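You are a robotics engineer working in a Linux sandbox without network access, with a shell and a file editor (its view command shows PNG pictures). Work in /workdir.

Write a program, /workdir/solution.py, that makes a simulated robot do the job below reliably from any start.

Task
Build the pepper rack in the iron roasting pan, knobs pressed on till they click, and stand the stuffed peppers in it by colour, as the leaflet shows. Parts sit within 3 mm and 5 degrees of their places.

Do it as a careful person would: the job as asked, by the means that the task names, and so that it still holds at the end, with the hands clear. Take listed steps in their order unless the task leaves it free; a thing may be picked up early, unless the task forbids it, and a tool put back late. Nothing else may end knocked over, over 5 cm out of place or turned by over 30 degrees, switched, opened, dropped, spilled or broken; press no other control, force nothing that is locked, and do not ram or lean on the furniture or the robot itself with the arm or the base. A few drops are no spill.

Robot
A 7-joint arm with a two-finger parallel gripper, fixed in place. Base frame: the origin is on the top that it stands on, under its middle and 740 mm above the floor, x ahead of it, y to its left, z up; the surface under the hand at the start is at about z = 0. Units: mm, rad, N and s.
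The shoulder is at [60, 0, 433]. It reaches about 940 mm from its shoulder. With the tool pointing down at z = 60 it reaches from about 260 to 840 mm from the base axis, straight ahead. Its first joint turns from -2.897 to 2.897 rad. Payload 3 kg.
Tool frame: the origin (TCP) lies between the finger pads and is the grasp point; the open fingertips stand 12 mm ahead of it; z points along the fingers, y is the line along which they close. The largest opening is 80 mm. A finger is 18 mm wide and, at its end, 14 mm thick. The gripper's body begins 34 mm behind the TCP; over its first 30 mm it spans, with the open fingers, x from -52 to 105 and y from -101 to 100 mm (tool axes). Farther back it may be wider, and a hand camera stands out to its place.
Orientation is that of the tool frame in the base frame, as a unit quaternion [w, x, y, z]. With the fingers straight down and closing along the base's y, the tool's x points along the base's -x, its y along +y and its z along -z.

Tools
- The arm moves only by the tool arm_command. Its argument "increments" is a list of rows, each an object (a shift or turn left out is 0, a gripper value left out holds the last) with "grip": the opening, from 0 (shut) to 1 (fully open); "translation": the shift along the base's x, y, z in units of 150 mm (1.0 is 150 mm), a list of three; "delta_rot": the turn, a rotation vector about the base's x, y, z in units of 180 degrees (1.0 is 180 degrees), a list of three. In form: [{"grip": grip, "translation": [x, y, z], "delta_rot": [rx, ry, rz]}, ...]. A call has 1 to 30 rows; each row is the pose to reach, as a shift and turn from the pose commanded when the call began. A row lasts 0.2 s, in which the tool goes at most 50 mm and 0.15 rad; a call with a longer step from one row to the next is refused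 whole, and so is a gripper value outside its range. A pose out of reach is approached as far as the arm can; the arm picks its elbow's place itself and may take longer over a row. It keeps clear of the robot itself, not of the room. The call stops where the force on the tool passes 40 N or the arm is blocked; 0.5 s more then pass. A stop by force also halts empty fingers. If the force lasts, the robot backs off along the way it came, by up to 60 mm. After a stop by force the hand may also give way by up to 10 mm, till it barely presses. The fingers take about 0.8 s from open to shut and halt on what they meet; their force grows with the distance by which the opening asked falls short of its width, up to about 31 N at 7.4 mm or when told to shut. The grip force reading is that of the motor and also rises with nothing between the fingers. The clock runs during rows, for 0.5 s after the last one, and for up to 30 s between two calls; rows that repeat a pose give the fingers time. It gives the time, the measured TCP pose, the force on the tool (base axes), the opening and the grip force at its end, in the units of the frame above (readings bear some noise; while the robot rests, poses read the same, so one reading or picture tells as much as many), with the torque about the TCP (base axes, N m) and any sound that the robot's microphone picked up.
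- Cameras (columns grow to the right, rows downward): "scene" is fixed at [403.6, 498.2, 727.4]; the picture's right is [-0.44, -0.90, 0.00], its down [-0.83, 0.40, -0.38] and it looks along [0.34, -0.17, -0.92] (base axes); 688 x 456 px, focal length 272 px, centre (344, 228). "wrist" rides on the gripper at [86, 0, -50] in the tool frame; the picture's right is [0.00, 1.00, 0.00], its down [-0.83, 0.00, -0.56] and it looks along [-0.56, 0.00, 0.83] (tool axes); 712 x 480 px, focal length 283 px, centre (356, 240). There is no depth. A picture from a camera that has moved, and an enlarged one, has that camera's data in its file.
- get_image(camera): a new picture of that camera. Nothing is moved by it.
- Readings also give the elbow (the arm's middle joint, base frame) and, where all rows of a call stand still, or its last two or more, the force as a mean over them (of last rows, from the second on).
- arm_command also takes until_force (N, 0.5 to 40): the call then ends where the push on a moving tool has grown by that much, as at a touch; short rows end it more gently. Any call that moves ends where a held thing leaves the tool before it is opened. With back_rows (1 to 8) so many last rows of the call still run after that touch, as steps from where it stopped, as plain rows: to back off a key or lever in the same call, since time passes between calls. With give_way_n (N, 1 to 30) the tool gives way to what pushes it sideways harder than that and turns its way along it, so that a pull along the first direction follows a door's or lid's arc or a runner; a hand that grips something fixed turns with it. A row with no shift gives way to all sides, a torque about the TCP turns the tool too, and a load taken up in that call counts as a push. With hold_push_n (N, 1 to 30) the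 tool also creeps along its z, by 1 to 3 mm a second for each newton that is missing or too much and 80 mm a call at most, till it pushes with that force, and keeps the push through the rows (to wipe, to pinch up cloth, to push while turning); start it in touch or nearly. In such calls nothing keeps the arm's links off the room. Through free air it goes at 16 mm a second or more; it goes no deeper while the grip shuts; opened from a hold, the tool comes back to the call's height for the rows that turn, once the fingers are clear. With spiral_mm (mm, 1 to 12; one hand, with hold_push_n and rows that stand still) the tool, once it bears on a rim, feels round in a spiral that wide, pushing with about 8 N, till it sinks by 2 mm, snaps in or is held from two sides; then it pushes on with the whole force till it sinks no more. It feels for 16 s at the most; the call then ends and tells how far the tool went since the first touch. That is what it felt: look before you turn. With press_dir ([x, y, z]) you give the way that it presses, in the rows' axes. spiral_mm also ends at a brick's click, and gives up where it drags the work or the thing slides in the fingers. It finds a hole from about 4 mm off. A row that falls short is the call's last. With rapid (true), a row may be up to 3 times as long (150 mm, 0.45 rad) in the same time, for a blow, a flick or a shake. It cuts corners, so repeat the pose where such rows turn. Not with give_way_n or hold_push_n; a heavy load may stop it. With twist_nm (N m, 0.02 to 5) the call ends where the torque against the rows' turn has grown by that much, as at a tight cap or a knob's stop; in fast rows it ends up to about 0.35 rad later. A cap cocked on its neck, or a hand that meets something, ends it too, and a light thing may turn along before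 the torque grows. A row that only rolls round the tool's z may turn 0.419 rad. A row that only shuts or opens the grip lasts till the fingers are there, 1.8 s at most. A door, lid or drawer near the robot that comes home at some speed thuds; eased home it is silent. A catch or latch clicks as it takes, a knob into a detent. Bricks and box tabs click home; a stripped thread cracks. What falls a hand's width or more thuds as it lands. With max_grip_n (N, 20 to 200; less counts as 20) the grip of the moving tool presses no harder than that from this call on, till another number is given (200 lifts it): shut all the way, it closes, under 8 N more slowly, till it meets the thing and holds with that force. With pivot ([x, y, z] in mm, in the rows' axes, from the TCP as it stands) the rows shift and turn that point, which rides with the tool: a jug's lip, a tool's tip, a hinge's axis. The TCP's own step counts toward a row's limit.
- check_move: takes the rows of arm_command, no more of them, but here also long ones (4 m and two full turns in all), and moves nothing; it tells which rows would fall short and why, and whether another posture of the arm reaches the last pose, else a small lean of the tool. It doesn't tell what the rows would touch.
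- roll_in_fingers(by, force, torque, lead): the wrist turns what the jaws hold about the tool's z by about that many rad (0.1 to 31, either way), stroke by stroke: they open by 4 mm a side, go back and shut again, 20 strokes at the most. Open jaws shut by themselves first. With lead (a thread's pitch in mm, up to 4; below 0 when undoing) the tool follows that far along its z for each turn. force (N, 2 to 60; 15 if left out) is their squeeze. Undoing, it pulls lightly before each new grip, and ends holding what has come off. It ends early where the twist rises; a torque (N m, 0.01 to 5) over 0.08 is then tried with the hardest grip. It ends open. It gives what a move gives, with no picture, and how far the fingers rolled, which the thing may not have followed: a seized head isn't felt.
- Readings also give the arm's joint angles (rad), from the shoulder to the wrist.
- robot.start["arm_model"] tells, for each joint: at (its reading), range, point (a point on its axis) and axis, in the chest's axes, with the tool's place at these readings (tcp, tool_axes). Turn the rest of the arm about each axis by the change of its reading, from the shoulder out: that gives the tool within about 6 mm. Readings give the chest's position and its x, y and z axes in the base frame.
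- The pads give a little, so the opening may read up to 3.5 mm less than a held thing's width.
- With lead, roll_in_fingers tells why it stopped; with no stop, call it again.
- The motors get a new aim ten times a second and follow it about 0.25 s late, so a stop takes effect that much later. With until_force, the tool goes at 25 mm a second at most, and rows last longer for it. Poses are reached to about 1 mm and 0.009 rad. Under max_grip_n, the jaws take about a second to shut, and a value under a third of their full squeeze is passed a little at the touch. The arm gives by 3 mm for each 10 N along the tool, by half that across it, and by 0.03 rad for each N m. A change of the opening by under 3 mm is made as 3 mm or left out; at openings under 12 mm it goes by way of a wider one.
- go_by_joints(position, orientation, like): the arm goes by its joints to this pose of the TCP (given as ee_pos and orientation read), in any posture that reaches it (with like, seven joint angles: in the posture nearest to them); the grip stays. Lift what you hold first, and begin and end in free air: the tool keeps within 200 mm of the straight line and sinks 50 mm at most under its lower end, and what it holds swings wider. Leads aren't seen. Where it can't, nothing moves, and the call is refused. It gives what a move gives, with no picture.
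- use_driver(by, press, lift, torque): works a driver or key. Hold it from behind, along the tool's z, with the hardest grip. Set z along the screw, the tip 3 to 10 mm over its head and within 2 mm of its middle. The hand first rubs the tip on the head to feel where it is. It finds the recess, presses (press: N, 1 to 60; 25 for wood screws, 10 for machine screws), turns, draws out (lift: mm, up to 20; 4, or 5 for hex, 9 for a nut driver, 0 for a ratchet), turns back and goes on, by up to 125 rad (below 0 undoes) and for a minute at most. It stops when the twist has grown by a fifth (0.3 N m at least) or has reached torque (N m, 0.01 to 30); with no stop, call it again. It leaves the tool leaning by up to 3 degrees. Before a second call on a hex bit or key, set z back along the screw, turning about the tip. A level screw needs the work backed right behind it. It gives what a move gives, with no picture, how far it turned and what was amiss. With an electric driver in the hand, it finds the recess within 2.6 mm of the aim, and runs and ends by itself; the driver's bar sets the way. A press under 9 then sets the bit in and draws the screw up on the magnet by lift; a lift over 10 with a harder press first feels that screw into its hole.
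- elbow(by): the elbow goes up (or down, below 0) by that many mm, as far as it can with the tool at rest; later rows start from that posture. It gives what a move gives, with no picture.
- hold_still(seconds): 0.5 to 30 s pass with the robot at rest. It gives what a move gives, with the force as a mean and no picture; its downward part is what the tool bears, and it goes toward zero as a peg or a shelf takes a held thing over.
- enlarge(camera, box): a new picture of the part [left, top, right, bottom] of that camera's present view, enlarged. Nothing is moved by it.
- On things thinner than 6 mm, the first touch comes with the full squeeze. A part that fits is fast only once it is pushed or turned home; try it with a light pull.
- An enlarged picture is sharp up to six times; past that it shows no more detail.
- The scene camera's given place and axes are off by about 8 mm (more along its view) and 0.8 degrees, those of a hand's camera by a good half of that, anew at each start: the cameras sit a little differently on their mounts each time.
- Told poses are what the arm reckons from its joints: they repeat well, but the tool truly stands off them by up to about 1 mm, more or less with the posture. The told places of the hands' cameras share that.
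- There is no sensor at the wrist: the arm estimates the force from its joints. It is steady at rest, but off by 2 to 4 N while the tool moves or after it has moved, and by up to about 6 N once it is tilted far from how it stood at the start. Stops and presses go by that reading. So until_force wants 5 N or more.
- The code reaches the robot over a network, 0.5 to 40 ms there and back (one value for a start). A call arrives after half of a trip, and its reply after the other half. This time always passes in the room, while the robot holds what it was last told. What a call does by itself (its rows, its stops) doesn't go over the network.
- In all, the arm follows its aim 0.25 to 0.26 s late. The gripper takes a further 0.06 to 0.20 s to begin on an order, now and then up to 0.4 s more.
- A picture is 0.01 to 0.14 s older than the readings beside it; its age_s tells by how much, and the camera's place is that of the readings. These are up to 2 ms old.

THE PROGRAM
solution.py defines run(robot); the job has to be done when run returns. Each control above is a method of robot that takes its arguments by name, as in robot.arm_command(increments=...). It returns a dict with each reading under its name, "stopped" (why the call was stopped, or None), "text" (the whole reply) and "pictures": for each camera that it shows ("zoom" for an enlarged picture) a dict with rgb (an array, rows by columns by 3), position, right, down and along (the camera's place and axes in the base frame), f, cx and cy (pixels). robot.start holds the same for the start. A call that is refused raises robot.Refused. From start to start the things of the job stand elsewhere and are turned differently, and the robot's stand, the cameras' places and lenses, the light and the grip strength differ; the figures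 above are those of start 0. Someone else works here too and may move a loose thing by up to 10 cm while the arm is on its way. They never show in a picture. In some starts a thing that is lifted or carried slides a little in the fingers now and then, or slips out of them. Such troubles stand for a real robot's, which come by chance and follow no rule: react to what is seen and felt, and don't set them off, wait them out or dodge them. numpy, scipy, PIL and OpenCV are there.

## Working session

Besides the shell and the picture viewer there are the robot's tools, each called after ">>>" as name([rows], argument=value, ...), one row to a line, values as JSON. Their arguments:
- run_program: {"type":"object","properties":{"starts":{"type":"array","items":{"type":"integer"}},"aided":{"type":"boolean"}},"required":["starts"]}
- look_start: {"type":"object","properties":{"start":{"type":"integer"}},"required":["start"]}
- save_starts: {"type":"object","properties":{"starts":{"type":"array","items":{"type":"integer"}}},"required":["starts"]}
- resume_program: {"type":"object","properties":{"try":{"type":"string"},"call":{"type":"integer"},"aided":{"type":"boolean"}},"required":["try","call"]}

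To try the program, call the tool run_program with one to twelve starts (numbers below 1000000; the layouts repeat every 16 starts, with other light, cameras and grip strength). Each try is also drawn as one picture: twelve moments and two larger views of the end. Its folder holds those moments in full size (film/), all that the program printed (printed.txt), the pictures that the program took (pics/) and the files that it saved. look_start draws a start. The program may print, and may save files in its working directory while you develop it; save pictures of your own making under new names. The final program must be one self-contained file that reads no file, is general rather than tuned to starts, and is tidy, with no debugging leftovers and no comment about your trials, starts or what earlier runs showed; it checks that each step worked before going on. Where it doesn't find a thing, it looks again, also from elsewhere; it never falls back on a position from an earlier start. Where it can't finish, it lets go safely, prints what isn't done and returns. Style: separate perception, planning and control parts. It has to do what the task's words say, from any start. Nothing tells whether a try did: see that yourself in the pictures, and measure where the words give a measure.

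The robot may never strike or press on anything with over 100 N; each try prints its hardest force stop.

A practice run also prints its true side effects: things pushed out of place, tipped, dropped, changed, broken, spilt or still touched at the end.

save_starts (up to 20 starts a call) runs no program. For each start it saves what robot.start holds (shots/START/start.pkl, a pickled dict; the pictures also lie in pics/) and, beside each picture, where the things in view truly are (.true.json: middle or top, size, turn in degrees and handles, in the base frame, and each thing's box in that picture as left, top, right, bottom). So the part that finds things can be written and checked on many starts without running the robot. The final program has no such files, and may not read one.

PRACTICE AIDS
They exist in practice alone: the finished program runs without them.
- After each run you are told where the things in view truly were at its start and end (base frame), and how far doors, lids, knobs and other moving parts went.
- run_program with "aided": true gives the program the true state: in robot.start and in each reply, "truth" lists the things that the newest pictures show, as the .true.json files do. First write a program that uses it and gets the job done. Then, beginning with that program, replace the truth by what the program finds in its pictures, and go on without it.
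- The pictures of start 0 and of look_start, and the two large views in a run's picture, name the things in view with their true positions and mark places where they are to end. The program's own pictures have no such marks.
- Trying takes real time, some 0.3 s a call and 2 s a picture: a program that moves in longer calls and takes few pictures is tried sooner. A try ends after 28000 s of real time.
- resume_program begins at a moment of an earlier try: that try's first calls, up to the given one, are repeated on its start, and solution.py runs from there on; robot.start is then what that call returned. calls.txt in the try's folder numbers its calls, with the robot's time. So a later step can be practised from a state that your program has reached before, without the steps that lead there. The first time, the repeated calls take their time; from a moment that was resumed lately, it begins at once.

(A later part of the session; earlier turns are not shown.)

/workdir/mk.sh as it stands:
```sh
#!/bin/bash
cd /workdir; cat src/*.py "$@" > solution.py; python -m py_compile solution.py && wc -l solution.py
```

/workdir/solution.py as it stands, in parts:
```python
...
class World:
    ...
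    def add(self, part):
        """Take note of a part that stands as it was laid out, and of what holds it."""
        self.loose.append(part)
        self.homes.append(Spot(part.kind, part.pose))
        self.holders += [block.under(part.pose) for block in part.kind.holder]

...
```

```bash
cd /workdir && cat src/40_planning.py src/50_control.py
```

```text
# ======================================================================================= planning

SHOULDER = np.array([60.0, 0.0])
CEILING = 260.0
ROW_SHIFT, ROW_TURN = 44.0, 0.135


def polar(pose):
    """A tool pose, or a stack of them, as azimuth, radius, height, heading from the azimuth, lean and roll.
    The heading is counted within the last joint's range."""
    offset = pose[..., :2, 3] - SHOULDER
    azimuth = np.arctan2(offset[..., 1], offset[..., 0])
    heading, lean, roll = tool_angles(pose)
    return np.stack([azimuth, norm(offset, axis=-1), pose[..., 2, 3], wrap(heading - azimuth, np.pi / 4), lean, roll], -1)


def from_polar(values):
    azimuth, radius, height, heading, lean, roll = np.asarray(values, float).T
    position = np.stack([SHOULDER[0] + radius * np.cos(azimuth), SHOULDER[1] + radius * np.sin(azimuth), height], -1)
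    return tool_pose(position, azimuth + heading, lean, roll)


def sweep(corners, density=1):
    """Tool poses, a row apart, along arcs about the shoulder through these polar corners."""
    poses = []
    for start, end in zip(corners, corners[1:]):
        fine = from_polar(np.linspace(start, end, 41))
        rows = np.r_[0, np.cumsum(np.maximum(norm(np.diff(fine[:, :3, 3], axis=0), axis=1) / ROW_SHIFT,
                                             norm(turn_between(fine[:-1], fine[1:]), axis=1) / ROW_TURN))]
        if rows[-1] > 1e-3:
            stations = np.linspace(0, rows[-1], int(np.ceil(rows[-1] * density)) + 1)[1:]
            shares = np.interp(np.r_[stations, rows[-1]], rows, np.linspace(0, 1, 41))
            poses += list(from_polar(start + shares[:, None] * (end - start)))
    return np.array(poses) if poses else from_polar(corners[-1:])


class Kinematics:
    """The arm's chain of joints, from the model that comes with the start."""

    def __init__(self, start):
        model, chest = start["arm_model"], np.asarray(start["chest position"])
        self.zero = np.array(model["at"])
        self.low, self.high = np.array(model["range"]).T + [[0.02], [-0.02]]
        self.low[3] = 0.52
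        self.points = np.array(model["point"]) + chest
        self.axes = np.array(model["axis"]) / norm(model["axis"], axis=1, keepdims=True)
        self.tool = frame(model["tcp"] + chest, Rotation.from_matrix(np.transpose(model["tool_axes"])).as_rotvec())

    def forward(self, angles):
        """The tool's poses, and points on the joints' axes with these axes, for a stack of postures."""
        carried = np.tile(np.eye(4), (len(angles), 1, 1))
        points, axes = [], []
        for point, axis, turns in zip(self.points, self.axes, (angles - self.zero).T):
            points.append(carried[:, :3, :3] @ point + carried[:, :3, 3])
            axes.append(carried[:, :3, :3] @ axis)
            joint = np.tile(np.eye(4), (len(angles), 1, 1))
            joint[:, :3, :3] = Rotation.from_rotvec(turns[:, None] * axis).as_matrix()
            joint[:, :3, 3] = point - joint[:, :3, :3] @ point
            carried = carried @ joint
        return carried @ self.tool, np.stack(points, 1), np.stack(axes, 1)

    def solve(self, poses):
        """Postures with the elbow up for a stack of tool poses, and which of the poses they reach."""
        azimuth, _, _, heading, _, _ = polar(poses).T
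        angles = np.tile([0, 0.4, 0, 2.2, 0, 0.5, 0], (len(poses), 1)).astype(float)
        angles[:, 0], angles[:, 6] = azimuth, -heading
        mobility = np.array([1, 1, 0.15, 1, 0.6, 1, 1])
        for _ in range(30):
            angles = np.clip(angles, self.low, self.high)
            tool, points, axes = self.forward(angles)
            error = np.c_[(poses - tool)[:, :3, 3] / 300, turn_between(tool, poses)]
            jacobian = np.concatenate([np.cross(axes, tool[:, None, :3, 3] - points) / 300, axes], 2) * mobility[:, None]
            jacobian[(angles <= self.low) | (angles >= self.high)] *= 0.3
            gram = np.swapaxes(jacobian, 1, 2) @ jacobian + 3e-4 * np.eye(6)
            step = (jacobian @ np.linalg.solve(gram, error[..., None]))[..., 0] * mobility
            angles = angles + step / np.maximum(1, np.abs(step).max(1, keepdims=True) / 0.4)
        return np.clip(angles, self.low, self.high), (norm(error, axis=1) < 0.004) & (np.abs(angles[:, 2]) < 0.9)


def clearance(points, blocks, enough=20.0):
    """For each set in a stack of point sets, its least distance from the blocks, up to `enough`."""
    least = np.full(points.shape[:2], enough)
    for block in blocks:
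        extent = np.abs(block.pose[:3, :3]) @ block.half + enough
        near = np.nonzero(points[..., 2] < block.pose[2, 3] + extent[2])
        candidates = points[near]
        inside = (np.abs(candidates[:, :2] - block.pose[:2, 3]) < extent[:2]).all(1)
        near = near[0][inside], near[1][inside]
        least[near] = np.minimum(least[near], block.distance(candidates[inside]))
    return least.min(1)


@dataclass
class Transfer:
    """One move of a part: where it goes, how it is held, and the tool's poses at both ends."""
    part: Thing
    spot: Spot
    grasp: Grasp
    pick: np.ndarray
    place: np.ndarray
    cost: float


class Planner:
    """Chooses grasps, viewpoints and routes that are in reach and clear of everything known."""

    def __init__(self, start, world):
        self.kinematics, self.world = Kinematics(start), world
        self.hand = np.concatenate([block.surface(15) for block in HAND])
        self.failures = Counter()

    def room(self, poses, opening, obstacles, load=None):
        """The spare room of the hand and its load at each pose."""
        fingers = np.concatenate([Block(*span).surface(7) for span in finger_spans(opening)])
        hand = transform(poses, self.hand)
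        room = np.min([clearance(transform(poses, fingers), obstacles, 21) - 1, clearance(hand, obstacles, 26) - 6,
                       (clearance(hand, STAND, 46) - 6) / 2], axis=0)
        if load is not None:
            room = np.minimum(room, clearance(transform(poses, load), obstacles))
        return room

    def strain(self, poses, obstacles):
        """A cost for the arm's posture at each pose; infinite out of reach, or with the forearm against something."""
        angles, reached = self.kinematics.solve(poses)
        _, points, _ = self.kinematics.forward(angles)
        forearm = points[:, 4, None] + np.linspace(0, 0.6, 5)[:, None] * (points[:, 3] - points[:, 4])[:, None]
        reached &= clearance(forearm, [block for block in obstacles if block not in STAND[1:]], 70) > 66
        spare = np.minimum(angles - self.kinematics.low, self.kinematics.high - angles).min(1)
        return np.where(reached, 1.5 * np.maximum(0, 1 - spare / 0.2) + 0.5 * np.abs(angles[:, 2]), np.inf)

    def cost(self, poses, opening, obstacles, hover=0.0, load=None, least_room=0.0):
        """How awkward each pose is, with the way down to it from `hover` above."""
        _, _, _, heading, lean, roll = polar(poses).T
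        cost = np.where((np.abs(lean) < 1.75) & (np.abs(roll) < 0.6), 0.35 * np.abs(heading) + 2 * np.abs(roll), np.inf)
        fine = np.isfinite(cost)
        if fine.any():
            room = self.room(poses[fine], opening, obstacles, load)
            cost[fine] += np.where(room > least_room, 2.5 * np.maximum(0, 1 - room / 9) ** 2, np.inf)
        for height in {0.0, hover}:
            fine = np.isfinite(cost)
            if fine.any():
                cost[fine] += self.strain(raised(poses[fine], height), obstacles)
        return cost

    def cheapest(self, part, tools, openings, least_room):
        """Of the tool poses offered for each grasp, the best with its cost; grasps with none are left out."""
        best, obstacles = {}, self.world.obstacles(part)
        for opening in set(openings.values()):
            grasps = [grasp for grasp in tools if openings[grasp] == opening]
            costs = self.cost(np.concatenate([tools[grasp] for grasp in grasps]), opening, obstacles, part.kind.hover,
                              least_room=least_room).reshape(len(grasps), -1)
            best.update({grasp: (tools[grasp][cost.argmin()], cost.min())
                         for grasp, cost in zip(grasps, costs) if np.isfinite(cost.min())})
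        return best

    def picks(self, part, pose, grasps):
        """How a part at `pose` can be taken. The fingertips may just touch what a fallen part lies on."""
        found = self.cheapest(part, {grasp: pose @ part.kind.turns @ grasp.tool for grasp in grasps},
                              {grasp: grasp.opening for grasp in grasps}, -1.3)
        return {grasp: (tool, cost + grasp.cost + 2 * self.failures[grasp]) for grasp, (tool, cost) in found.items()}

    def places(self, part, spot, grasps):
        return self.cheapest(part, {grasp: grasp.placings(spot.poses, grasp.tool) for grasp in grasps},
                             {grasp: grasp.release for grasp in grasps}, -1.3 * (tilt_of(spot.pose) > 1))

    @staticmethod
    def ways(part, picks, spot, places, extra=0.0):
        """The transfers that join these picks and places, best first."""
        return sorted((Transfer(part, spot, grasp, pick, places[grasp][0], cost + places[grasp][1] + extra)
                       for grasp, (pick, cost) in picks.items() if grasp in places), key=lambda way: way.cost)

    def transfers(self, parts, seats):
        """The ways to get one of these like, standing parts on towards its seat, best first. Parts and seats are
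        paired so that all can be served, and an awkward seat goes first. A part that can't be taken straight
        to its seat is set down at a station, where it can be taken another way."""
        if not parts:
            return
        grasps = parts[0].kind.grasps
        picks = [self.picks(part, part.pose, grasps) for part in parts]
        places = [self.places(parts[0], seat, grasps) for seat in seats]
        table = [[self.ways(part, pick, seat, place) for seat, place in zip(seats, places)] for part, pick in zip(parts, picks)]
        costs = np.array([[ways[0].cost if ways else 1000.0 for ways in row] for row in table])
        awkward = [min((grasp.cost + cost for grasp, (_, cost) in place.items()), default=np.inf) for place in places]
        for row, column in sorted(zip(*linear_sum_assignment(costs)), key=lambda pair: -awkward[pair[1]]):
            yield from table[row][column]
            for part, pick in zip(parts, picks):
                for station in self.stations(part):
                    if not station.bears(part) and self.picks(part, station.pose, places[column]):
                        yield from self.ways(part, pick, station, self.places(part, station, pick))

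    def rescues(self, part, seats):
        """The ways to stand a fallen part up, best first: at once, or by way of one or two beds, from which
        it can be taken better."""
        picks = self.picks(part, part.pose, part.kind.fallen.grasps)
        goals, ways = dict.fromkeys(self.havens(part, seats), 0.0), []
        for good_enough in (10.0, np.inf, None) if picks else ():
            ways += [way for spot, onward in goals.items()
                     for way in self.ways(part, picks, spot, self.places(part, spot, picks), onward)]
            if good_enough is None or any(way.cost < good_enough for way in ways):
                break
            goals = self.relays(part, goals)
        return sorted(ways, key=lambda way: way.cost)

    def relays(self, part, goals):
        """The beds from which a part can be got to one of the goals. Both come with the cost of going on from them."""
        onward, beds = {}, {}
        for spot in sorted(goals, key=goals.get)[:12]:
            for grasp, (_, cost) in self.places(part, spot, part.kind.fallen.grasps).items():
                onward[grasp] = min(onward.get(grasp, np.inf), cost + goals[spot])
        for bed in self.beds(part):
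            if picks := self.picks(part, bed.pose, onward):
                beds[bed] = min(cost + onward[grasp] for grasp, (_, cost) in picks.items())
        return beds

    def placings(self, hold, spot):
        """The tool poses that put a held part on a spot, best first."""
        poses = hold.grasp.placings(spot.poses, inverse(hold.pose))
        cost = self.cost(poses, hold.grasp.release, self.world.obstacles(), spot.kind.hover, least_room=-3.0)
        return [poses[index] for index in np.argsort(cost) if np.isfinite(cost[index])]

    def sidestep(self, pose, opening, load):
        """The nearest pose at this height from which a load can rise past the robot's platform, which overhangs."""
        poses = np.array([level(*shift) @ pose for shift in sorted(grid((0, 0), 28, 4), key=norm)])
        free = clearance(transform(poses, load), STAND) > 2
        if not free[0]:
            free &= self.room(poses, opening, self.world.obstacles(), load) > 1
            free[free] = np.isfinite(self.strain(poses[free], [])) if free.any() else []
        return poses[free.argmax()]

    def vacant(self, part, spots):
        """Those of the spots where nothing else is in the part's way."""
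        others = STAND + [block for thing in self.world.things(self.world.pan, part) for block in thing.blocks()]
        points = np.concatenate([block.surface(8) for block in part.kind.blocks])
        return [spot for spot in spots if clearance(transform(spot.pose, points)[None], others)[0] > 5]

    def board_spots(self, kind, stances):
        """Spots on the board, where the plate lay."""
        return [Spot(kind, self.world.board @ level(x, y) @ stance)
                for x, y in ((0, -20), (-40, 15), (40, 15)) for stance in stances]

    def stations(self, part):
        """Free spots where a part can stand for a while."""
        world, kind = self.world, part.kind
        spots = [spot for spot in world.homes if spot.kind is kind]
        if kind is KNOB:
            spots = self.board_spots(kind, [np.eye(4)])
        if kind is LEG:
            on_floor = [(-50, 0), (50, 0)] + [(0, yaw) for yaw in np.radians(range(0, 180, 30))]
            spots = world.steps[0] + [Spot(LEG, level(x, 0, PAN_FLOOR, yaw), world.pan) for x, yaw in on_floor] + spots
        return self.vacant(part, spots)

    def havens(self, part, seats):
        """The spots where a fallen part can be stood up. A knob is pressed on only from a grasp of its own."""
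        return list(dict.fromkeys(seats * (part.kind is not KNOB) + self.stations(part)))

    def beds(self, part):
        """Free spots where a part can be laid. A leg that lies on a slot or a holder has its pin in the open."""
        world, kind = self.world, part.kind
        if kind.fallen.lying is None:
            return []
        stances = [level(yaw=yaw) @ kind.fallen.lying for yaw in np.radians(range(0, 360, 30))]
        if kind.round:
            return self.vacant(part, self.board_spots(kind, stances))
        tops = [(level(x, 0, z), world.pan) for x, z in ((-PIN_X, PAN_TOP), (PIN_X, PAN_TOP), (0, PAN_FLOOR))]
        tops += [(raised(spot.pose, HOLDER_HEIGHT), None) for spot in world.homes if spot.kind is LEG]
        return self.vacant(part, [Spot(LEG, top @ stance, owner) for top, owner in tops for stance in stances])

    def viewpoints(self, target, distance, mount, opening, load=None, leans=(5, -10, -25, -40)):
        """Tool poses from which the hand camera looks at a point, with their costs."""
        headings, leans = np.meshgrid(np.radians(np.arange(0, 360, 15)), np.radians(leans))
        poses = tool_pose((0, 0, 0), headings.ravel(), leans.ravel())
        poses[:, :3, 3] = target - transform(poses, transform(mount, [(0, -0.12 * distance, distance)]))[:, 0]
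        cost = self.cost(poses, opening, self.world.obstacles(), load=load, least_room=15)
        return poses, np.where(poses[:, 2, 3] <= CEILING, cost, np.inf)

    def better_posture(self, pose, angles, opening, load=None):
        """The elbow drifts sideways in long moves. Gives the upright posture for this pose, if the arm is far
        from it and the hand has room to change over."""
        (upright,), (reached,) = self.kinematics.solve(pose[None])
        if reached and abs(angles[2]) - abs(upright[2]) > 0.3:
            poses, _, _ = self.kinematics.forward(np.linspace(angles, upright, 7))
            if self.room(poses, opening, self.world.obstacles(), load=load).min() > 12:
                return upright
        return None

    def routes(self, start, goal, opening, load=None, left_out=None):
        """Clear ways from one pose to another, as rows: straight on, or over things and by an easy radius."""
        obstacles = self.world.obstacles(left_out)
        needed = min(15.0, self.room(np.array([start, goal]), opening, obstacles, load=load).min()) - 1.5
        first, last = polar(start), polar(goal)
        ways = [[first, last]]
        for rise in (0, 40, 90, 160):
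            for radii in ((0, 2000), (300, 560), (340, 400)):
                upper = np.array([first, first, last, last])
                upper[:, 2] = min(max(first[2], last[2]) + rise, CEILING)
                upper[1:3, 1] = np.clip(upper[1:3, 1], *radii)
                ways += [[first, *upper, last], [first, *upper[1:3], last]]
        for corners in ways:
            poses = sweep(corners, density=2)
            if self.room(poses, opening, obstacles, load=load).min() >= needed \
                    and np.isfinite(self.strain(poses, obstacles)[1:]).all():
                yield sweep(corners)


# ======================================================================================== control

def straight(start, end, step):
    """Rows along a straight line."""
    shift, turn = end[:3, 3] - start[:3, 3], turn_between(start, end)
    count = max(1, int(np.ceil(max(norm(shift) / step, norm(turn) / ROW_TURN * ROW_SHIFT / step))))
    poses = np.array([frame(turn=turn * row / count) @ start for row in range(1, count + 1)])
    poses[:, :3, 3] = start[:3, 3] + np.arange(1, count + 1)[:, None] / count * shift
    return poses


class Arm:
    """Moves the tool by absolute poses and keeps the latest readings."""

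    def __init__(self, robot):
        self.robot, self.reading = robot, robot.start
        self.aim = self.pose
        self.sounds = []

    @property
    def pose(self):
        w, x, y, z = self.reading["orientation"]
        return frame(self.reading["ee_pos"], Rotation.from_quat([x, y, z, w]).as_rotvec())

    @property
    def opening(self):
        return self.reading["gripper_width"]

    def heard(self, word):
        return any(word in sound for sound in self.sounds)

    def rows(self, poses):
        shifts, turns = (poses[:, :3, 3] - self.aim[:3, 3]) / 150, turn_between(self.aim, poses) / np.pi
        for previous, turn in zip(turns, turns[1:]):
            if previous @ turn < -0.3:
                turn -= 2 * turn / norm(turn)
        return [{"translation": shift.tolist(), "delta_rot": turn.tolist()} for shift, turn in zip(shifts, turns)]

    def note(self, reply):
        """Take in a reply; gives the reason why the move ended early, if it did."""
        self.reading = reply
        if reply.get("heard"):
            self.sounds.append(str(reply["heard"]))
        return reply["stopped"] or next((key for key in reply if key.startswith("out of reach")), None)

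    def command(self, poses, opening=None, **options):
        """Run rows, in as many calls as they need; gives the reason why they ended early, if they did."""
        for batch in np.array_split(poses, (len(poses) + 21) // 22):
            rows = self.rows(batch)
            if opening is not None:
                rows[0]["grip"] = float(np.clip(opening / 80, 0, 1))
            ended = self.note(self.robot.arm_command(increments=rows, **options))
            if ended:
                self.aim = self.pose
                return ended
            self.aim = batch[-1]
        if norm(self.aim[:3, 3] - self.pose[:3, 3]) > 2.5:
            self.aim = self.pose
        return None

    def follow(self, poses, opening=None):
        ended = self.command(poses, opening)
        if ended:
            raise Setback(f"a move ended early: {ended[:90]}")

    def slide(self, goal, step=25.0):
        poses = straight(self.aim, goal, step)
        self.follow(np.concatenate([poses, poses[-1:]]))

    def touch(self, goal, force, step=4.0):
        """Go slowly towards a pose till the push has grown by `force`; tells whether it did."""
        start = self.aim
        ended = self.command(straight(start, goal, step), until_force=force)
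        if ended and "force" not in ended:
            raise Setback(f"a slow move ended early: {ended[:90]}")
        if ended:
            way = (goal - start)[:3, 3]
            self.aim = goal.copy()
            self.aim[:3, 3] = start[:3, 3] + way * ((self.pose - start)[:3, 3] @ way) / (way @ way)
        return bool(ended)

    def feel_in(self, force):
        """Bear down on what has been met, and feel round for the way in."""
        self.command(np.array([self.aim] * 3), hold_push_n=force, spiral_mm=5.0, press_dir=[0, 0, -1])
        self.aim = self.pose

    def align(self, goal):
        """Take out the small error with which poses are reached."""
        for _ in range(2):
            shift, turn = (goal - self.pose)[:3, 3], turn_between(self.pose, goal)
            if norm(shift[:2]) < 0.3 and norm(turn) < 0.004:
                return
            aim = frame(turn=turn) @ self.aim
            aim[:3, 3] = self.aim[:3, 3] + shift
            self.slide(aim, 10)

    def grip(self, opening, squeeze=200.0):
        self.command(self.aim[None], opening, max_grip_n=squeeze)

    def can_follow(self, poses):
        some = np.unique(np.linspace(0, len(poses) - 1, 30).round().astype(int))
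        return "fall short" not in self.robot.check_move(increments=self.rows(poses[some]))["text"]

    def take_posture(self, angles):
        """Swing the elbow round to another posture that holds the tool where it is."""
        x, y, z, w = Rotation.from_matrix(self.aim[:3, :3]).as_quat()
        try:
            reply = self.robot.go_by_joints(position=self.aim[:3, 3].tolist(), orientation=[w, x, y, z],
                                            like=angles.tolist())
        except self.robot.Refused:
            return
        if self.note(reply):
            self.aim = self.pose


class Mover:
    """Takes the hand, with what it holds, from place to place."""

    def __init__(self, arm, planner, world):
        self.arm, self.planner, self.world = arm, planner, world

    @property
    def load(self):
        return None if self.world.hold is None else self.world.hold.points()

    def mend_posture(self):
        arm = self.arm
        angles = self.planner.better_posture(arm.aim, np.array(arm.reading["joint angles"]), arm.opening, self.load)
        if angles is not None:
            arm.take_posture(angles)

    def travel(self, goal, opening=None):
        """Go to a pose, in stretches between which the posture is mended; tells whether there was a way."""
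        arm = self.arm
        for _ in range(6):
            self.mend_posture()
            for route in islice(self.planner.routes(arm.aim, goal, max(arm.opening, opening or 0), self.load), 8):
                swing = np.abs(polar(route)[:, 0] - polar(arm.aim)[0])
                stretch = route[swing < 0.9] if swing.max() > 1.3 else route
                if arm.can_follow(stretch):
                    break
            else:
                return False
            arm.follow(stretch, opening)
            if len(stretch) == len(route):
                self.mend_posture()
                return True
        return False

    def lift(self, height):
        """Draw the held part gently out of its holder, and take it up by this height."""
        arm = self.arm
        top = arm.aim[2, 3] + height
        arm.slide(raised(arm.aim, HOLDER_HEIGHT + 3), 8)
        aside = self.planner.sidestep(arm.aim, arm.opening, self.load)
        if not np.allclose(aside, arm.aim):
            arm.slide(aside, 8)
        self.rise(top)

    def rise(self, height):
        """Go straight up to a height, and outwards as well where the robot's own body is in the way."""
        arm = self.arm
        for outward in (0, 8, 16, 30):
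            goal = from_polar(polar(arm.aim) + (0, outward, max(0, height - arm.aim[2, 3]), 0, 0, 0))
            ended = arm.command(straight(arm.aim, goal, 12 if outward else 25))
            if not ended:
                return
            if not ended.startswith("out of reach"):
                break
        raise Setback(f"the hand could not rise: {ended[:90]}")


class Eyes:
    """Takes pictures with the hand camera."""

    def __init__(self, robot, arm):
        self.robot, self.arm = robot, arm
        picture = robot.start["pictures"]["wrist"]
        tool = frame(robot.start["ee_pos"],
                     Rotation.from_matrix(np.transpose(robot.start["arm_model"]["tool_axes"])).as_rotvec())
        self.told_mount = inverse(tool) @ camera_pose(picture)
        self.camera = Camera(self.told_mount)
        self.whole = View(picture, self.camera, tool)

    def look(self, points=None, screens=()):
        """A view, enlarged on these points where that helps, less the fingers and the screens."""
        size = np.array(self.whole.mask.shape[::-1])
        zoom = 1.0
        if points is not None:
            self.whole.carrier = self.arm.pose
            pixels = np.clip(self.whole.project(points), 0, size)
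            low, high = pixels.min(0) - 25, pixels.max(0) + 25
            zoom = min(3.0, (size / (high - low)).min())
        if zoom < 1.2:
            picture = self.robot.get_image(camera="wrist")["pictures"]["wrist"]
        else:
            half = size / zoom / 2
            middle = np.clip((low + high) / 2, half, size - half)
            picture = self.robot.enlarge(camera="wrist", box=np.r_[middle - half, middle + half].tolist())["pictures"]["zoom"]
        # The camera's axes are told more finely than the tool's.
        tool = camera_pose(picture) @ inverse(self.told_mount)
        tool[:3, 3] = self.arm.pose[:3, 3]
        fingers = [transform(tool, box_corners(*span)) for span in finger_spans(self.arm.opening)]
        return View(picture, self.camera, tool).without(fingers + list(screens))
```

```bash
cd /workdir && cat src/60_job.py; cat dev/cfg.py dev/drop.py
```

```text
# ======================================================================================== the job

SCANS = [(65, 20, -25, -70), (80, 42, 0, -45), (55, 10, -35, -80)]
SIDES = [(0, -15), (75, -25), (-60, -25), (130, -25)]
EMPTY = 3.0


class Scout:
    """Takes the hand camera round, and keeps the world up to date with what it shows."""

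    def __init__(self, eyes, mover, planner, world):
        self.eyes, self.mover, self.planner, self.world = eyes, mover, planner, world
        self.arm = mover.arm
        self.searches = 0

    def look(self, thing=None):
        """A view from where the hand is, enlarged on a thing."""
        hold = self.world.hold
        carried = [] if hold is None else [transform(self.arm.pose @ hold.pose, piece) for piece in hold.part.kind.pieces]
        return self.eyes.look(None if thing is None else np.concatenate(thing.pieces()), carried)

    def views_of(self, target, sides, distance=240.0, thing=None):
        """Views of a point. Each side is a wished heading, from the way that the arm points, and lean (degrees)."""
        views = []
        poses, cost = self.planner.viewpoints(target, distance, self.eyes.camera.mount, self.arm.opening, self.mover.load)
        _, _, _, headings, leans, _ = np.degrees(polar(poses).T)
        for heading, lean in sides:
            wished = cost + np.abs(headings - heading) / 30 + np.abs(leans - lean) / 20
            for index in np.argsort(wished)[:4]:
                if np.isfinite(wished[index]) and self.mover.travel(poses[index]):
                    views.append(self.look(thing))
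                    cost[index] = np.inf
                    break
        return views

    def scan(self, azimuths):
        """Views of the whole table, from high up and close to the robot."""
        start = polar(self.arm.aim)
        azimuths = np.radians(azimuths) * (1 if start[0] > 0 else -1)
        stops = [(azimuth, 340, CEILING, 0, 0, 0) for azimuth in azimuths]
        stops += [(azimuth, 320, CEILING, 0, np.radians(-25), 0) for azimuth in azimuths[::-1]]
        corners, views = [start, np.r_[start[:2], CEILING, start[3:]], np.r_[start[0], 340, CEILING, start[3:]]], []
        for stop in np.array(stops):
            self.arm.follow(sweep(corners + [stop]))
            views.append(self.look())
            corners = [stop]
        return views

    def single(self, kind, views, centre, radius, mount_freedom=FIXED):
        """Find the one large thing of its kind. The fit may correct the camera's mount."""
        for thing, result in find(kind, views, self.world, centre, radius, mount_freedom=mount_freedom):
            self.eyes.camera.mount = self.eyes.camera.mount @ result.mount_error
            return thing
        raise Setback(f"the {kind.name} was not found")

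    def calibrate(self, plate, far_views):
        """Work out how the camera sits from near and far views of the plate's holes; gives the near ones."""
        views = self.views_of(plate.middle, [(-70, -25), (-20, 5), (20, -40), (70, -10), (120, -25)], 225.0)
        result, _ = locate(plate, views + far_views, self.world, 9, MOUNT_ERROR)
        if len(views) < 3 or result.support < 0.85:
            raise Setback("the hand camera could not be calibrated on the plate")
        self.eyes.camera.mount = self.eyes.camera.mount @ result.mount_error
        plate.pose = result.pose
        return views

    def survey(self, azimuths):
        """Find all the things of the job afresh."""
        world = self.world
        world.forget()
        self.eyes.camera.mount = self.eyes.told_mount
        views = self.scan(azimuths)
        world.set_pan(self.single(PAN, views, (250, 0), 620, MOUNT_ERROR))
        plate = self.single(PLATE, views, world.pan.middle, 520, MOUNT_ERROR)
        world.leaflet = self.single(LEAFLET, views, world.pan.middle, 340)
        world.add(plate)
        near_views = self.calibrate(plate, views)
        legs = self.gather(LEG, plate.middle, 260, near_views)
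        world.set_board(plate, legs[0])
        self.gather(KNOB, plate.middle, 260, near_views)
        self.find_pan_again()
        peppers = find(PEPPER, views, world, world.pan.middle, 520, len(ALL_HOLES))
        if not peppers:
            raise Setback("the peppers were not found")
        self.gather(PEPPER, np.median([pepper.middle for pepper, _ in peppers], axis=0), 200)

    def gather(self, kind, centre, radius, views=()):
        """Find the standing parts of a kind round a place, from more and more sides. The missing ones are lost."""
        world, centre = self.world, np.r_[centre[:2], 30]
        steps = [step for step in world.steps if step[0].kind is kind]
        for side in SIDES:
            missing = sum(map(len, steps)) - len(world.supply(kind))
            if missing:
                views = views or self.views_of(centre, [side], 260.0)
                for part, _ in find(kind, views, world, centre, radius, missing):
                    world.add(part)
                views = ()
        if not world.supply(kind):
            raise Setback(f"no {kind.name} was found")
        for step in steps:
            for seat in step[len(world.supply(kind, step[0].colour)):]:
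                world.lose(Thing(kind, level(*world.supply(kind)[0].pose[:3, 3]), seat.colour))
        return world.supply(kind)

    def confirm(self, thing, views, slack=3.0):
        """Tells whether the views show a thing where it is believed to be, and sharpens that belief."""
        pose = recognise(thing, views, self.world, slack) if views else None
        if pose is not None:
            self.world.move(thing, pose)
        return pose is not None

    def confirm_pan(self, views, slack=3.0):
        """Confirm the pan by the plate on it, else by its outline."""
        return any(self.confirm(base, views, slack) for base in (self.world.rack, self.world.pan) if base)

    def find_pan_again(self):
        world, views = self.world, []
        for sides in (SIDES[:3], SIDES[3:]):
            views += self.views_of(world.pan.middle, sides, 270.0)
            if self.confirm_pan(views, 10):
                return
            for base in filter(None, (world.rack, world.pan)) if views else ():
                for moved, _ in find(base.kind, views, World(), base.middle, 130, foot=base.pose[2, 3]):
                    world.move(base, nearest(moved.pose @ base.kind.turns, base.pose))
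                    if self.confirm_pan(views):
                        return
        raise Setback("the pan was not found again")

    def find_lost(self):
        """Search for each lost part round the place where it was, and then all over the table."""
        world, searched = self.world, []
        while part := next((part for part in world.lost if part not in searched), None):
            searched.append(part)
            self.searches += 1
            centre = np.r_[part.middle[:2], 30]
            sides = np.add(SIDES[:3], (25 * (self.searches % 3), 0))
            views = self.views_of(centre, sides, 250.0)
            found = self.pick_out(part, views, centre, 140, 100)
            if self.check_neighbours(centre, views) and not found:
                found = self.pick_out(part, views, centre, 140, 100)
            if not found and not self.pick_out(part, self.scan(SCANS[self.searches % 3]), centre, 520, 33):
                print(f"A {part.name} was not found.")

    def pick_out(self, part, views, centre, radius, ceiling):
        """Look closely at the likeliest places of a lost part in these views; tells whether it was at one."""
        def unmoved():
            pose = recognise(part, views, self.world, 6)
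            return [] if pose is None else [pose]

        def standing():
            found = find(part.kind, views, self.world, centre, radius, 2)
            return [thing.pose for thing, _ in found if thing.colour == part.colour]

        def fallen():
            return find_fallen(part, views, self.world, centre, radius, ceiling)[:3]

        for pose in (pose for finder in (unmoved, standing, fallen) if views for pose in finder()):
            guess = Thing(part.kind, pose, part.colour)
            if self.examine(guess):
                self.world.regain(part, guess.pose)
                return True
        return False

    def examine(self, part):
        """Tells whether close views from three sides show a part about where it is guessed to be, and fits it."""
        views = self.views_of(part.middle, SIDES[:3], 210.0, part)
        if len(views) < 2:
            return False
        if part.kind is PEPPER and part.upright and self.confirm(part, views, 8):
            return True
        result, clearness = refit(part, views, self.world, 5.0)
        part.pose = result.pose
        apart = all(norm(part.middle - other.middle) > 12 for other in self.world.things() if other.kind is part.kind)
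        return apart and result.support > 0.6 and result.evidence > 27 * len(views) and clearness > 0.2

    def check_up(self, part):
        """See how a part that has just been let go has settled."""
        guess = copy.copy(part)
        self.world.lose(part)
        if self.examine(guess):
            self.world.regain(part, guess.pose)
        else:
            self.find_lost()

    def check_neighbours(self, centre, views):
        """Loose parts that should show in these views and don't are lost too; tells whether any are."""
        world = self.world
        gone = [part for part in world.loose if norm(part.middle - centre) < 160 and not self.confirm(part, views)
                and any(view.without(world.screens(part), part.middle[2]).shows(part.middle) for view in views)]
        for part in gone:
            world.lose(part)
        return bool(gone)

    def measure_hold(self):
        """See how the part lies in the fingers now."""
        hold = self.world.hold
        if hold.grasp.play is None:
            return
        view = self.eyes.look(transform(self.arm.pose @ hold.pose, np.concatenate(hold.part.kind.pieces)))
        result = fit_in_hand(hold, view)
        if result.support > 0.5 and norm((result.pose - view.carrier @ hold.taken)[:3, 3]) < 14:
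            hold.pose = inverse(view.carrier) @ result.pose


class Job:
    """The leaflet's steps, each checked and, after a setback, tried again."""

    PATIENCE = 14

    def __init__(self, robot):
        self.world = World()
        self.arm = Arm(robot)
        self.planner = Planner(robot.start, self.world)
        self.mover = Mover(self.arm, self.planner, self.world)
        self.scout = Scout(Eyes(robot, self.arm), self.mover, self.planner, self.world)

    def run(self):
        world = self.world
        self.prepare()
        attempts, most_built, troubled = 0, 0, bool(world.lost)
        while attempts < self.PATIENCE:
            attempts += 1
            try:
                if troubled:
                    self.recover()
                troubled = False
                if not world.open_seats():
                    return self.review([seat for seat in world.built if seat.kind.round])
                self.advance(world.open_seats())
            except Setback as setback:
                troubled = True
                print(f"Setback: {setback}.")
            if len(world.built) > most_built:
                attempts, most_built = 0, len(world.built)
        raise Setback("too many attempts brought no progress")

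    def prepare(self):
        for azimuths in SCANS:
            try:
                return self.scout.survey(azimuths)
            except Setback as setback:
                print(f"Setback: {setback}.")
        raise Setback("not all of the things were found")

    def advance(self, seats):
        """Bring one part to one of these seats, or a stage nearer to it. Fallen parts come first."""
        planner, kind = self.planner, seats[0].kind
        parts = self.world.supply(kind, seats[0].colour)
        if not parts:
            raise Setback(f"there is no {seats[0].colour or 'other'} {kind.name}")
        for part, seat in ((part, seat) for part in parts for seat in seats if kind is KNOB and seat.bears(part, 20)):
            return self.press_again(part, seat)
        fallen = [part for part in parts if not part.upright]
        aloof = [max(seats, key=lambda seat: norm(seat.pose[:3, 3] - fallen[0].middle))] if fallen else seats
        rescues = (way for part in fallen for way in planner.rescues(part, seats)[:12])
        transfers = islice(planner.transfers([part for part in parts if part.upright], aloof), 20)
        transfer = next(filter(self.approach, chain(rescues, transfers)), None)
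        if transfer is None:
            for part in parts:
                self.world.lose(part)
            raise Setback(f"no way was found to move a {parts[0].name}")
        self.take(transfer)
        self.mover.lift(kind.hover)
        self.deliver(transfer.spot, seats)

    def press_again(self, knob, seat):
        """Press on a knob that is on its pin already, and may be fast there."""
        transfer = next(filter(self.approach, islice(self.planner.transfers([knob], [seat]), 4)), None)
        if transfer is None:
            raise Setback("no way was found to press the knob on")
        self.take(transfer)
        self.arm.sounds.clear()
        self.arm.touch(raised(self.arm.aim, -25), KNOB.push, 3)
        self.press()
        self.let_go(seat, True)

    def approach(self, transfer):
        """Go to above a part, and tell whether the whole of its transfer can be made from there."""
        part, grasp = transfer.part, transfer.grasp
        above, over = raised(transfer.pick, part.kind.hover), raised(transfer.place, part.kind.hover)
        load = Hold(part, grasp, inverse(transfer.pick) @ part.pose).points()
        onward = next(self.planner.routes(above, over, grasp.width, load, part), None)
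        return (onward is not None and self.mover.travel(above, grasp.opening)
                and self.arm.can_follow(np.concatenate([straight(above, transfer.pick, 6), straight(transfer.pick, above, 6)]))
                and self.arm.can_follow(np.concatenate([onward, straight(over, transfer.place, 20)])))

    def take(self, transfer):
        """From above a part, look at it once more, go down and grip it."""
        arm, world, part, grasp = self.arm, self.world, transfer.part, transfer.grasp
        part.pose = transfer.pick @ inverse(grasp.tool)
        if not self.scout.confirm(part, [self.scout.look(part)]):
            self.planner.failures[grasp] += 1
            world.lose(part)
            raise Setback(f"the {part.name} is not where it was")
        pick = part.pose @ grasp.tool
        arm.slide(raised(pick, 28))
        arm.align(raised(pick, 28))
        if arm.touch(raised(arm.aim, -28), 8.0):
            arm.slide(raised(arm.aim, 0.5))
        reached = (arm.pose - pick)[2, 3] < 4
        if reached:
            arm.grip(0, part.kind.squeeze)
        if not reached or abs(arm.opening - grasp.width) > 3:
            arm.grip(grasp.opening)
            self.planner.failures[grasp] += 1
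            world.lose(part)
            raise Setback(f"the fingers did not get hold of the {part.name}")
        world.loose.remove(part)
        world.hold = Hold(part, grasp, inverse(arm.pose) @ part.pose)

    def deliver(self, wished, seats):
        """Put the held part on the wished spot, else on one of the seats, else where it can be taken afresh."""
        planner, part, grasp = self.planner, self.world.hold.part, self.world.hold.grasp
        if part.kind is KNOB and grasp not in KNOB.grasps:
            seats = []
        misfits = 0
        for spot in dict.fromkeys([wished] * bool(wished) + seats + planner.stations(part) + planner.beds(part)):
            while (misfits < 2 or spot not in seats) and self.hover_over(spot):
                if self.lower_onto(spot, spot in seats, misfits):
                    return self.let_go(spot, spot in seats)
                misfits += 1
                print(f"Setback: the {part.name} did not go home.")
        raise Setback(f"the {part.name} could not be put down")

    def placing(self, spot):
        """The tool pose nearest to the present one that puts the held part on a spot."""
        hold = self.world.hold
        return nearest(hold.grasp.placings(self.world.aim(spot) @ spot.kind.turns, inverse(hold.pose)), self.arm.aim)

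    def hover_over(self, spot):
        """Bring the held part over a spot, and see to it that both are where they are believed to be."""
        world, scout = self.world, self.scout
        for leeway in (1, 1.5, 2, 3):
            places = self.planner.placings(world.hold, spot)[:3]
            if not any(self.mover.travel(raised(place, spot.kind.hover)) for place in places):
                return False
            planned = self.placing(spot)
            self.check_hold()
            scout.measure_hold()
            if spot.owner is world.pan and not scout.confirm_pan([scout.look(world.pan)]):
                back = self.arm.aim
                scout.find_pan_again()
                if not self.mover.travel(back):
                    continue
            place = self.placing(spot)
            if norm((place - planned)[:3, 3]) < 4 * leeway and norm(turn_between(planned, place)) < 0.05 * leeway:
                return True
        return False

    def lower_onto(self, spot, is_seat, misfits):
        """Lower the held part; tells whether it went home. If not, it is raised again. After some misfits,
        it is left on whatever it meets."""
        arm, kind, lifted = self.arm, spot.kind, self.world.hold.grasp.lift > 0
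        place = self.placing(spot)
        arm.slide(raised(place, kind.pauses[0]))
        arm.sounds.clear()
        for top, bottom in zip(kind.pauses, kind.pauses[1:] + (0 if lifted else -10 - 5 * misfits,)):
            arm.align(raised(place, top))
            if touched := arm.touch(raised(arm.aim, bottom - top), kind.push, 3):
                break
        feel = misfits > 0 and is_seat and kind in (LEG, KNOB)
        if touched and feel and (arm.pose - place)[2, 3] > kind.home_gap:
            arm.feel_in(kind.push)
        home = misfits > 2 or (touched or lifted) and (arm.pose - place)[2, 3] < kind.home_gap
        if kind is KNOB and is_seat:
            home = touched and (home or feel) and self.press()
        self.check_hold()
        if not home:
            self.mover.rise(place[2, 3] + kind.hover)
        return home

    def press(self):
        """Press the held knob down, harder and harder; tells whether it clicked."""
        arm = self.arm
        for force in (22, 32):
            if not arm.heard("snap"):
                arm.touch(raised(arm.aim, -10), force, 1)
        return arm.heard("snap")

    def let_go(self, spot, is_seat):
        """Open the fingers, rise, and look whether the part has stayed as it should."""
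        arm, world, scout = self.arm, self.world, self.scout
        part, grasp = world.hold.part, world.hold.grasp
        arm.grip(grasp.release)
        part.pose, world.hold = spot.pose, None
        seated = is_seat and part.kind.round and grasp.slant is None
        if seated:
            world.built[spot] = part
        else:
            world.loose.append(part)
        top = arm.aim[2, 3] + part.kind.hover
        arm.slide(raised(arm.aim, 20), 10)
        self.mover.rise(top)
        if not seated:
            scout.check_up(part)
        elif self.astray([spot], [scout.look(world.pan)]):
            self.review([spot])

    def astray(self, seats, views):
        """Those of the seats in which the views don't show the built part."""
        world = self.world
        if not views:
            return seats
        self.scout.confirm_pan(views)
        seen = {seat: recognise(world.built[seat], views, world) for seat in seats}
        return [seat for seat, pose in seen.items() if pose is None or norm((pose - seat.pose)[:2, 3]) > TOLERANCE]

    def review(self, seats):
        """Look at built parts from other sides; those that no view shows in their seats are lost."""
        for side in SIDES[:3]:
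            if seats:
                views = self.scout.views_of(np.mean([seat.pose[:3, 3] for seat in seats], axis=0) + (0, 0, 30), [side],
                                            thing=self.world.pan)
                seats = self.astray(seats, views)
        for seat in seats:
            self.world.lose(self.world.built[seat])
        if seats:
            raise Setback(f"a {seats[0].kind.name} does not stand in its place")

    def check_hold(self):
        hold = self.world.hold
        if hold is not None and self.arm.opening < EMPTY:
            raise Setback(f"the {hold.part.name} slipped out of the fingers")

    def recover(self):
        """After a setback: get clear, put down the part if it is still held, and search for what is lost."""
        arm, world, hold = self.arm, self.world, self.world.hold
        if hold is not None:
            arm.grip(0, hold.part.kind.squeeze)
            if arm.opening < EMPTY:
                hold.part.pose, world.hold = arm.pose @ hold.pose, None
                world.lose(hold.part)
        self.mover.rise(max(arm.aim[2, 3], 150))
        self.scout.find_pan_again()
        if world.hold is not None:
            self.deliver(None, world.open_seats())
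        self.scout.find_lost()

    def give_up(self):
        """Set down what is held, take the hand clear and tell what is left."""
        arm, world = self.arm, self.world
        try:
            if world.hold is not None:
                arm.touch(raised(arm.aim, -arm.aim[2, 3]), 6.0)
                arm.grip(world.hold.grasp.release)
            self.mover.rise(max(arm.aim[2, 3], 180))
        except Setback as setback:
            print(f"The hand is not clear: {setback}.")
        for step, (kind, colour, seats) in zip(world.steps or [[]] * len(STEPS), STEPS):
            left = len(seats) - sum(seat in world.built for seat in step)
            if left:
                print(f"Not done: {left} x {Thing(kind, None, colour).name}.")


def run(robot):
    job = Job(robot)
    try:
        job.run()
        print("The rack is built and the peppers stand in it.")
    except (Setback, robot.Refused) as reason:
        print(f"Giving up: {reason}.")
        job.give_up()
SEED = 2
SPANS = [(0, 2), (2, 3), (3, 5)]
UNTIL = 6

# ---- practice only: lets parts fall on purpose
_deliver = Job.deliver
_plan = {}
def _deliver2(self, wished, seats):
    arm, hold = self.arm, self.world.hold
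    if not _plan:
        rng = _plan["rng"] = np.random.default_rng(int(abs(arm.robot.start["ee_pos"][0] * 1000)) + SEED)
        _plan["when"] = {int(rng.integers(*span)) for span in SPANS}
    rng, n = _plan["rng"], len(self.world.built)
    if wished is not None and n in _plan["when"]:
        _plan["when"].remove(n)
        goal = raised(self.planner.placings(hold, wished)[0], hold.part.kind.hover)
        route = next(self.planner.routes(arm.aim, goal, arm.opening, self.mover.load))
        k = 0 if rng.random() < 0.65 else int(rng.integers(0, len(route) * 2 // 3 + 1))
        if k: arm.follow(route[:k])
        way = np.r_[rng.normal(size=2), 0]; way *= rng.uniform(3, 12) / norm(way)
        print("DROP", hold.part.name, k, "of", len(route), _r(arm.aim[:3, 3], 0))
        rows = np.array([frame(way * s + (0, 0, -2 * abs(s))) @ arm.aim for s in (1, 2, 1, 0)])
        arm.command(rows, min(80, hold.grasp.width + 8) if hold.part.kind is not PLATE else 80)
        arm.grip(hold.grasp.opening)
        raise Setback("dropped on purpose")
    return _deliver(self, wished, seats)
_adv3 = Job.advance
def _adv4(self, seats):
    if len(self.world.built) >= UNTIL: print("Setback: test is built."); raise SystemExit
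    return _adv3(self, seats)
Job.advance = _adv4
Job.deliver = _deliver2
```

```bash
cd /workdir && cp -r src src_v6 && awk 'length > 120 {print FILENAME":"FNR": "length": "$0}' src/*.py; ./mk.sh; python - <<'E'
import ast,re,collections
src=open('solution.py').read(); t=ast.parse(src)
names=collections.Counter(re.findall(r'[A-Za-z_]\w*',src))
defs=set()
for n in ast.walk(t):
    if isinstance(n,(ast.FunctionDef,ast.ClassDef)): defs.add(n.name)
    if isinstance(n,ast.Name) and isinstance(n.ctx,ast.Store): defs.add(n.id)
    if isinstance(n,ast.Attribute) and isinstance(n.ctx,ast.Store): defs.add(n.attr)
    if isinstance(n,(ast.Import,ast.ImportFrom)):
        for a in n.names: defs.add(a.asname or a.name)
print([d for d in defs if names[d]<2])
# unused args / locals
for f in ast.walk(t):
    if isinstance(f,ast.FunctionDef):
        loads={n.id for n in ast.walk(f) if isinstance(n,ast.Name) and isinstance(n.ctx,ast.Load)}
        st={n.id for n in ast.walk(f) if isinstance(n,ast.Name) and isinstance(n.ctx,ast.Store)}|{a.arg for a in f.args.args}
        u=st-loads-{'_','self'}
        if u: print(f.name,f.lineno,u)
E
```

```text
src/20_things.py:145: 121:     return [Grasp(face @ tool_pose(point, np.radians(heading), np.radians(lean)), *openings, cost + abs(lean) / 25, play)
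src/20_things.py:209: 124:     all_edges += [Rim([side], 90, None, face) for face in sides] + [Silhouette([pin], 44), Rim([circle(1.7, 60)], 14, None)]
src/20_things.py:225: 130:                 rescuing += grasps_at((0, shift, height), (-90, 90), leans, (49, 40, 49), cost + abs(shift) / 20 + 20 * abs(skew),
src/20_things.py:280: 126:                     [(0, 20), (0, 55), (0, 85)], range(12, 95, 10), [end_for_end(38)], grasps + rescuing, lying(86, 45, 13.8))
src/30_perception.py:112: 121:         profiles += (cv2.remap(view.rgb, spots, None, cv2.INTER_CUBIC, borderMode=cv2.BORDER_REPLICATE) / 255) ** 2.2 / 3
src/30_perception.py:128: 131:     offsets += steps[top] - steps[best] + np.clip(0.25 * (before - after) / np.minimum(before - 2 * at + after, -1e-12), -0.5, 0.5)
src/30_perception.py:363: 122:     fits = {drop: fit(hold.part.kind.all_edges, raised(tool @ hold.taken, -drop), [view], (), hold.grasp.play, 2.5, pivot)
src/40_planning.py:14: 122:     return np.stack([azimuth, norm(offset, axis=-1), pose[..., 2, 3], wrap(heading - azimuth, np.pi / 4), lean, roll], -1)
src/40_planning.py:72: 121:             jacobian = np.concatenate([np.cross(axes, tool[:, None, :3, 3] - points) / 300, axes], 2) * mobility[:, None]
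src/40_planning.py:181: 128:         table = [[self.ways(part, pick, seat, place) for seat, place in zip(seats, places)] for part, pick in zip(parts, picks)]
src/50_control.py:199: 126:             picture = self.robot.enlarge(camera="wrist", box=np.r_[middle - half, middle + half].tolist())["pictures"]["zoom"]
src/60_job.py:19: 122:         carried = [] if hold is None else [transform(self.arm.pose @ hold.pose, piece) for piece in hold.part.kind.pieces]
src/60_job.py:25: 122:         poses, cost = self.planner.viewpoints(target, distance, self.eyes.camera.mount, self.arm.opening, self.mover.load)
src/60_job.py:283: 127:                 and self.arm.can_follow(np.concatenate([straight(above, transfer.pick, 6), straight(transfer.pick, above, 6)]))
1983 solution.py
['__post_init__']
```

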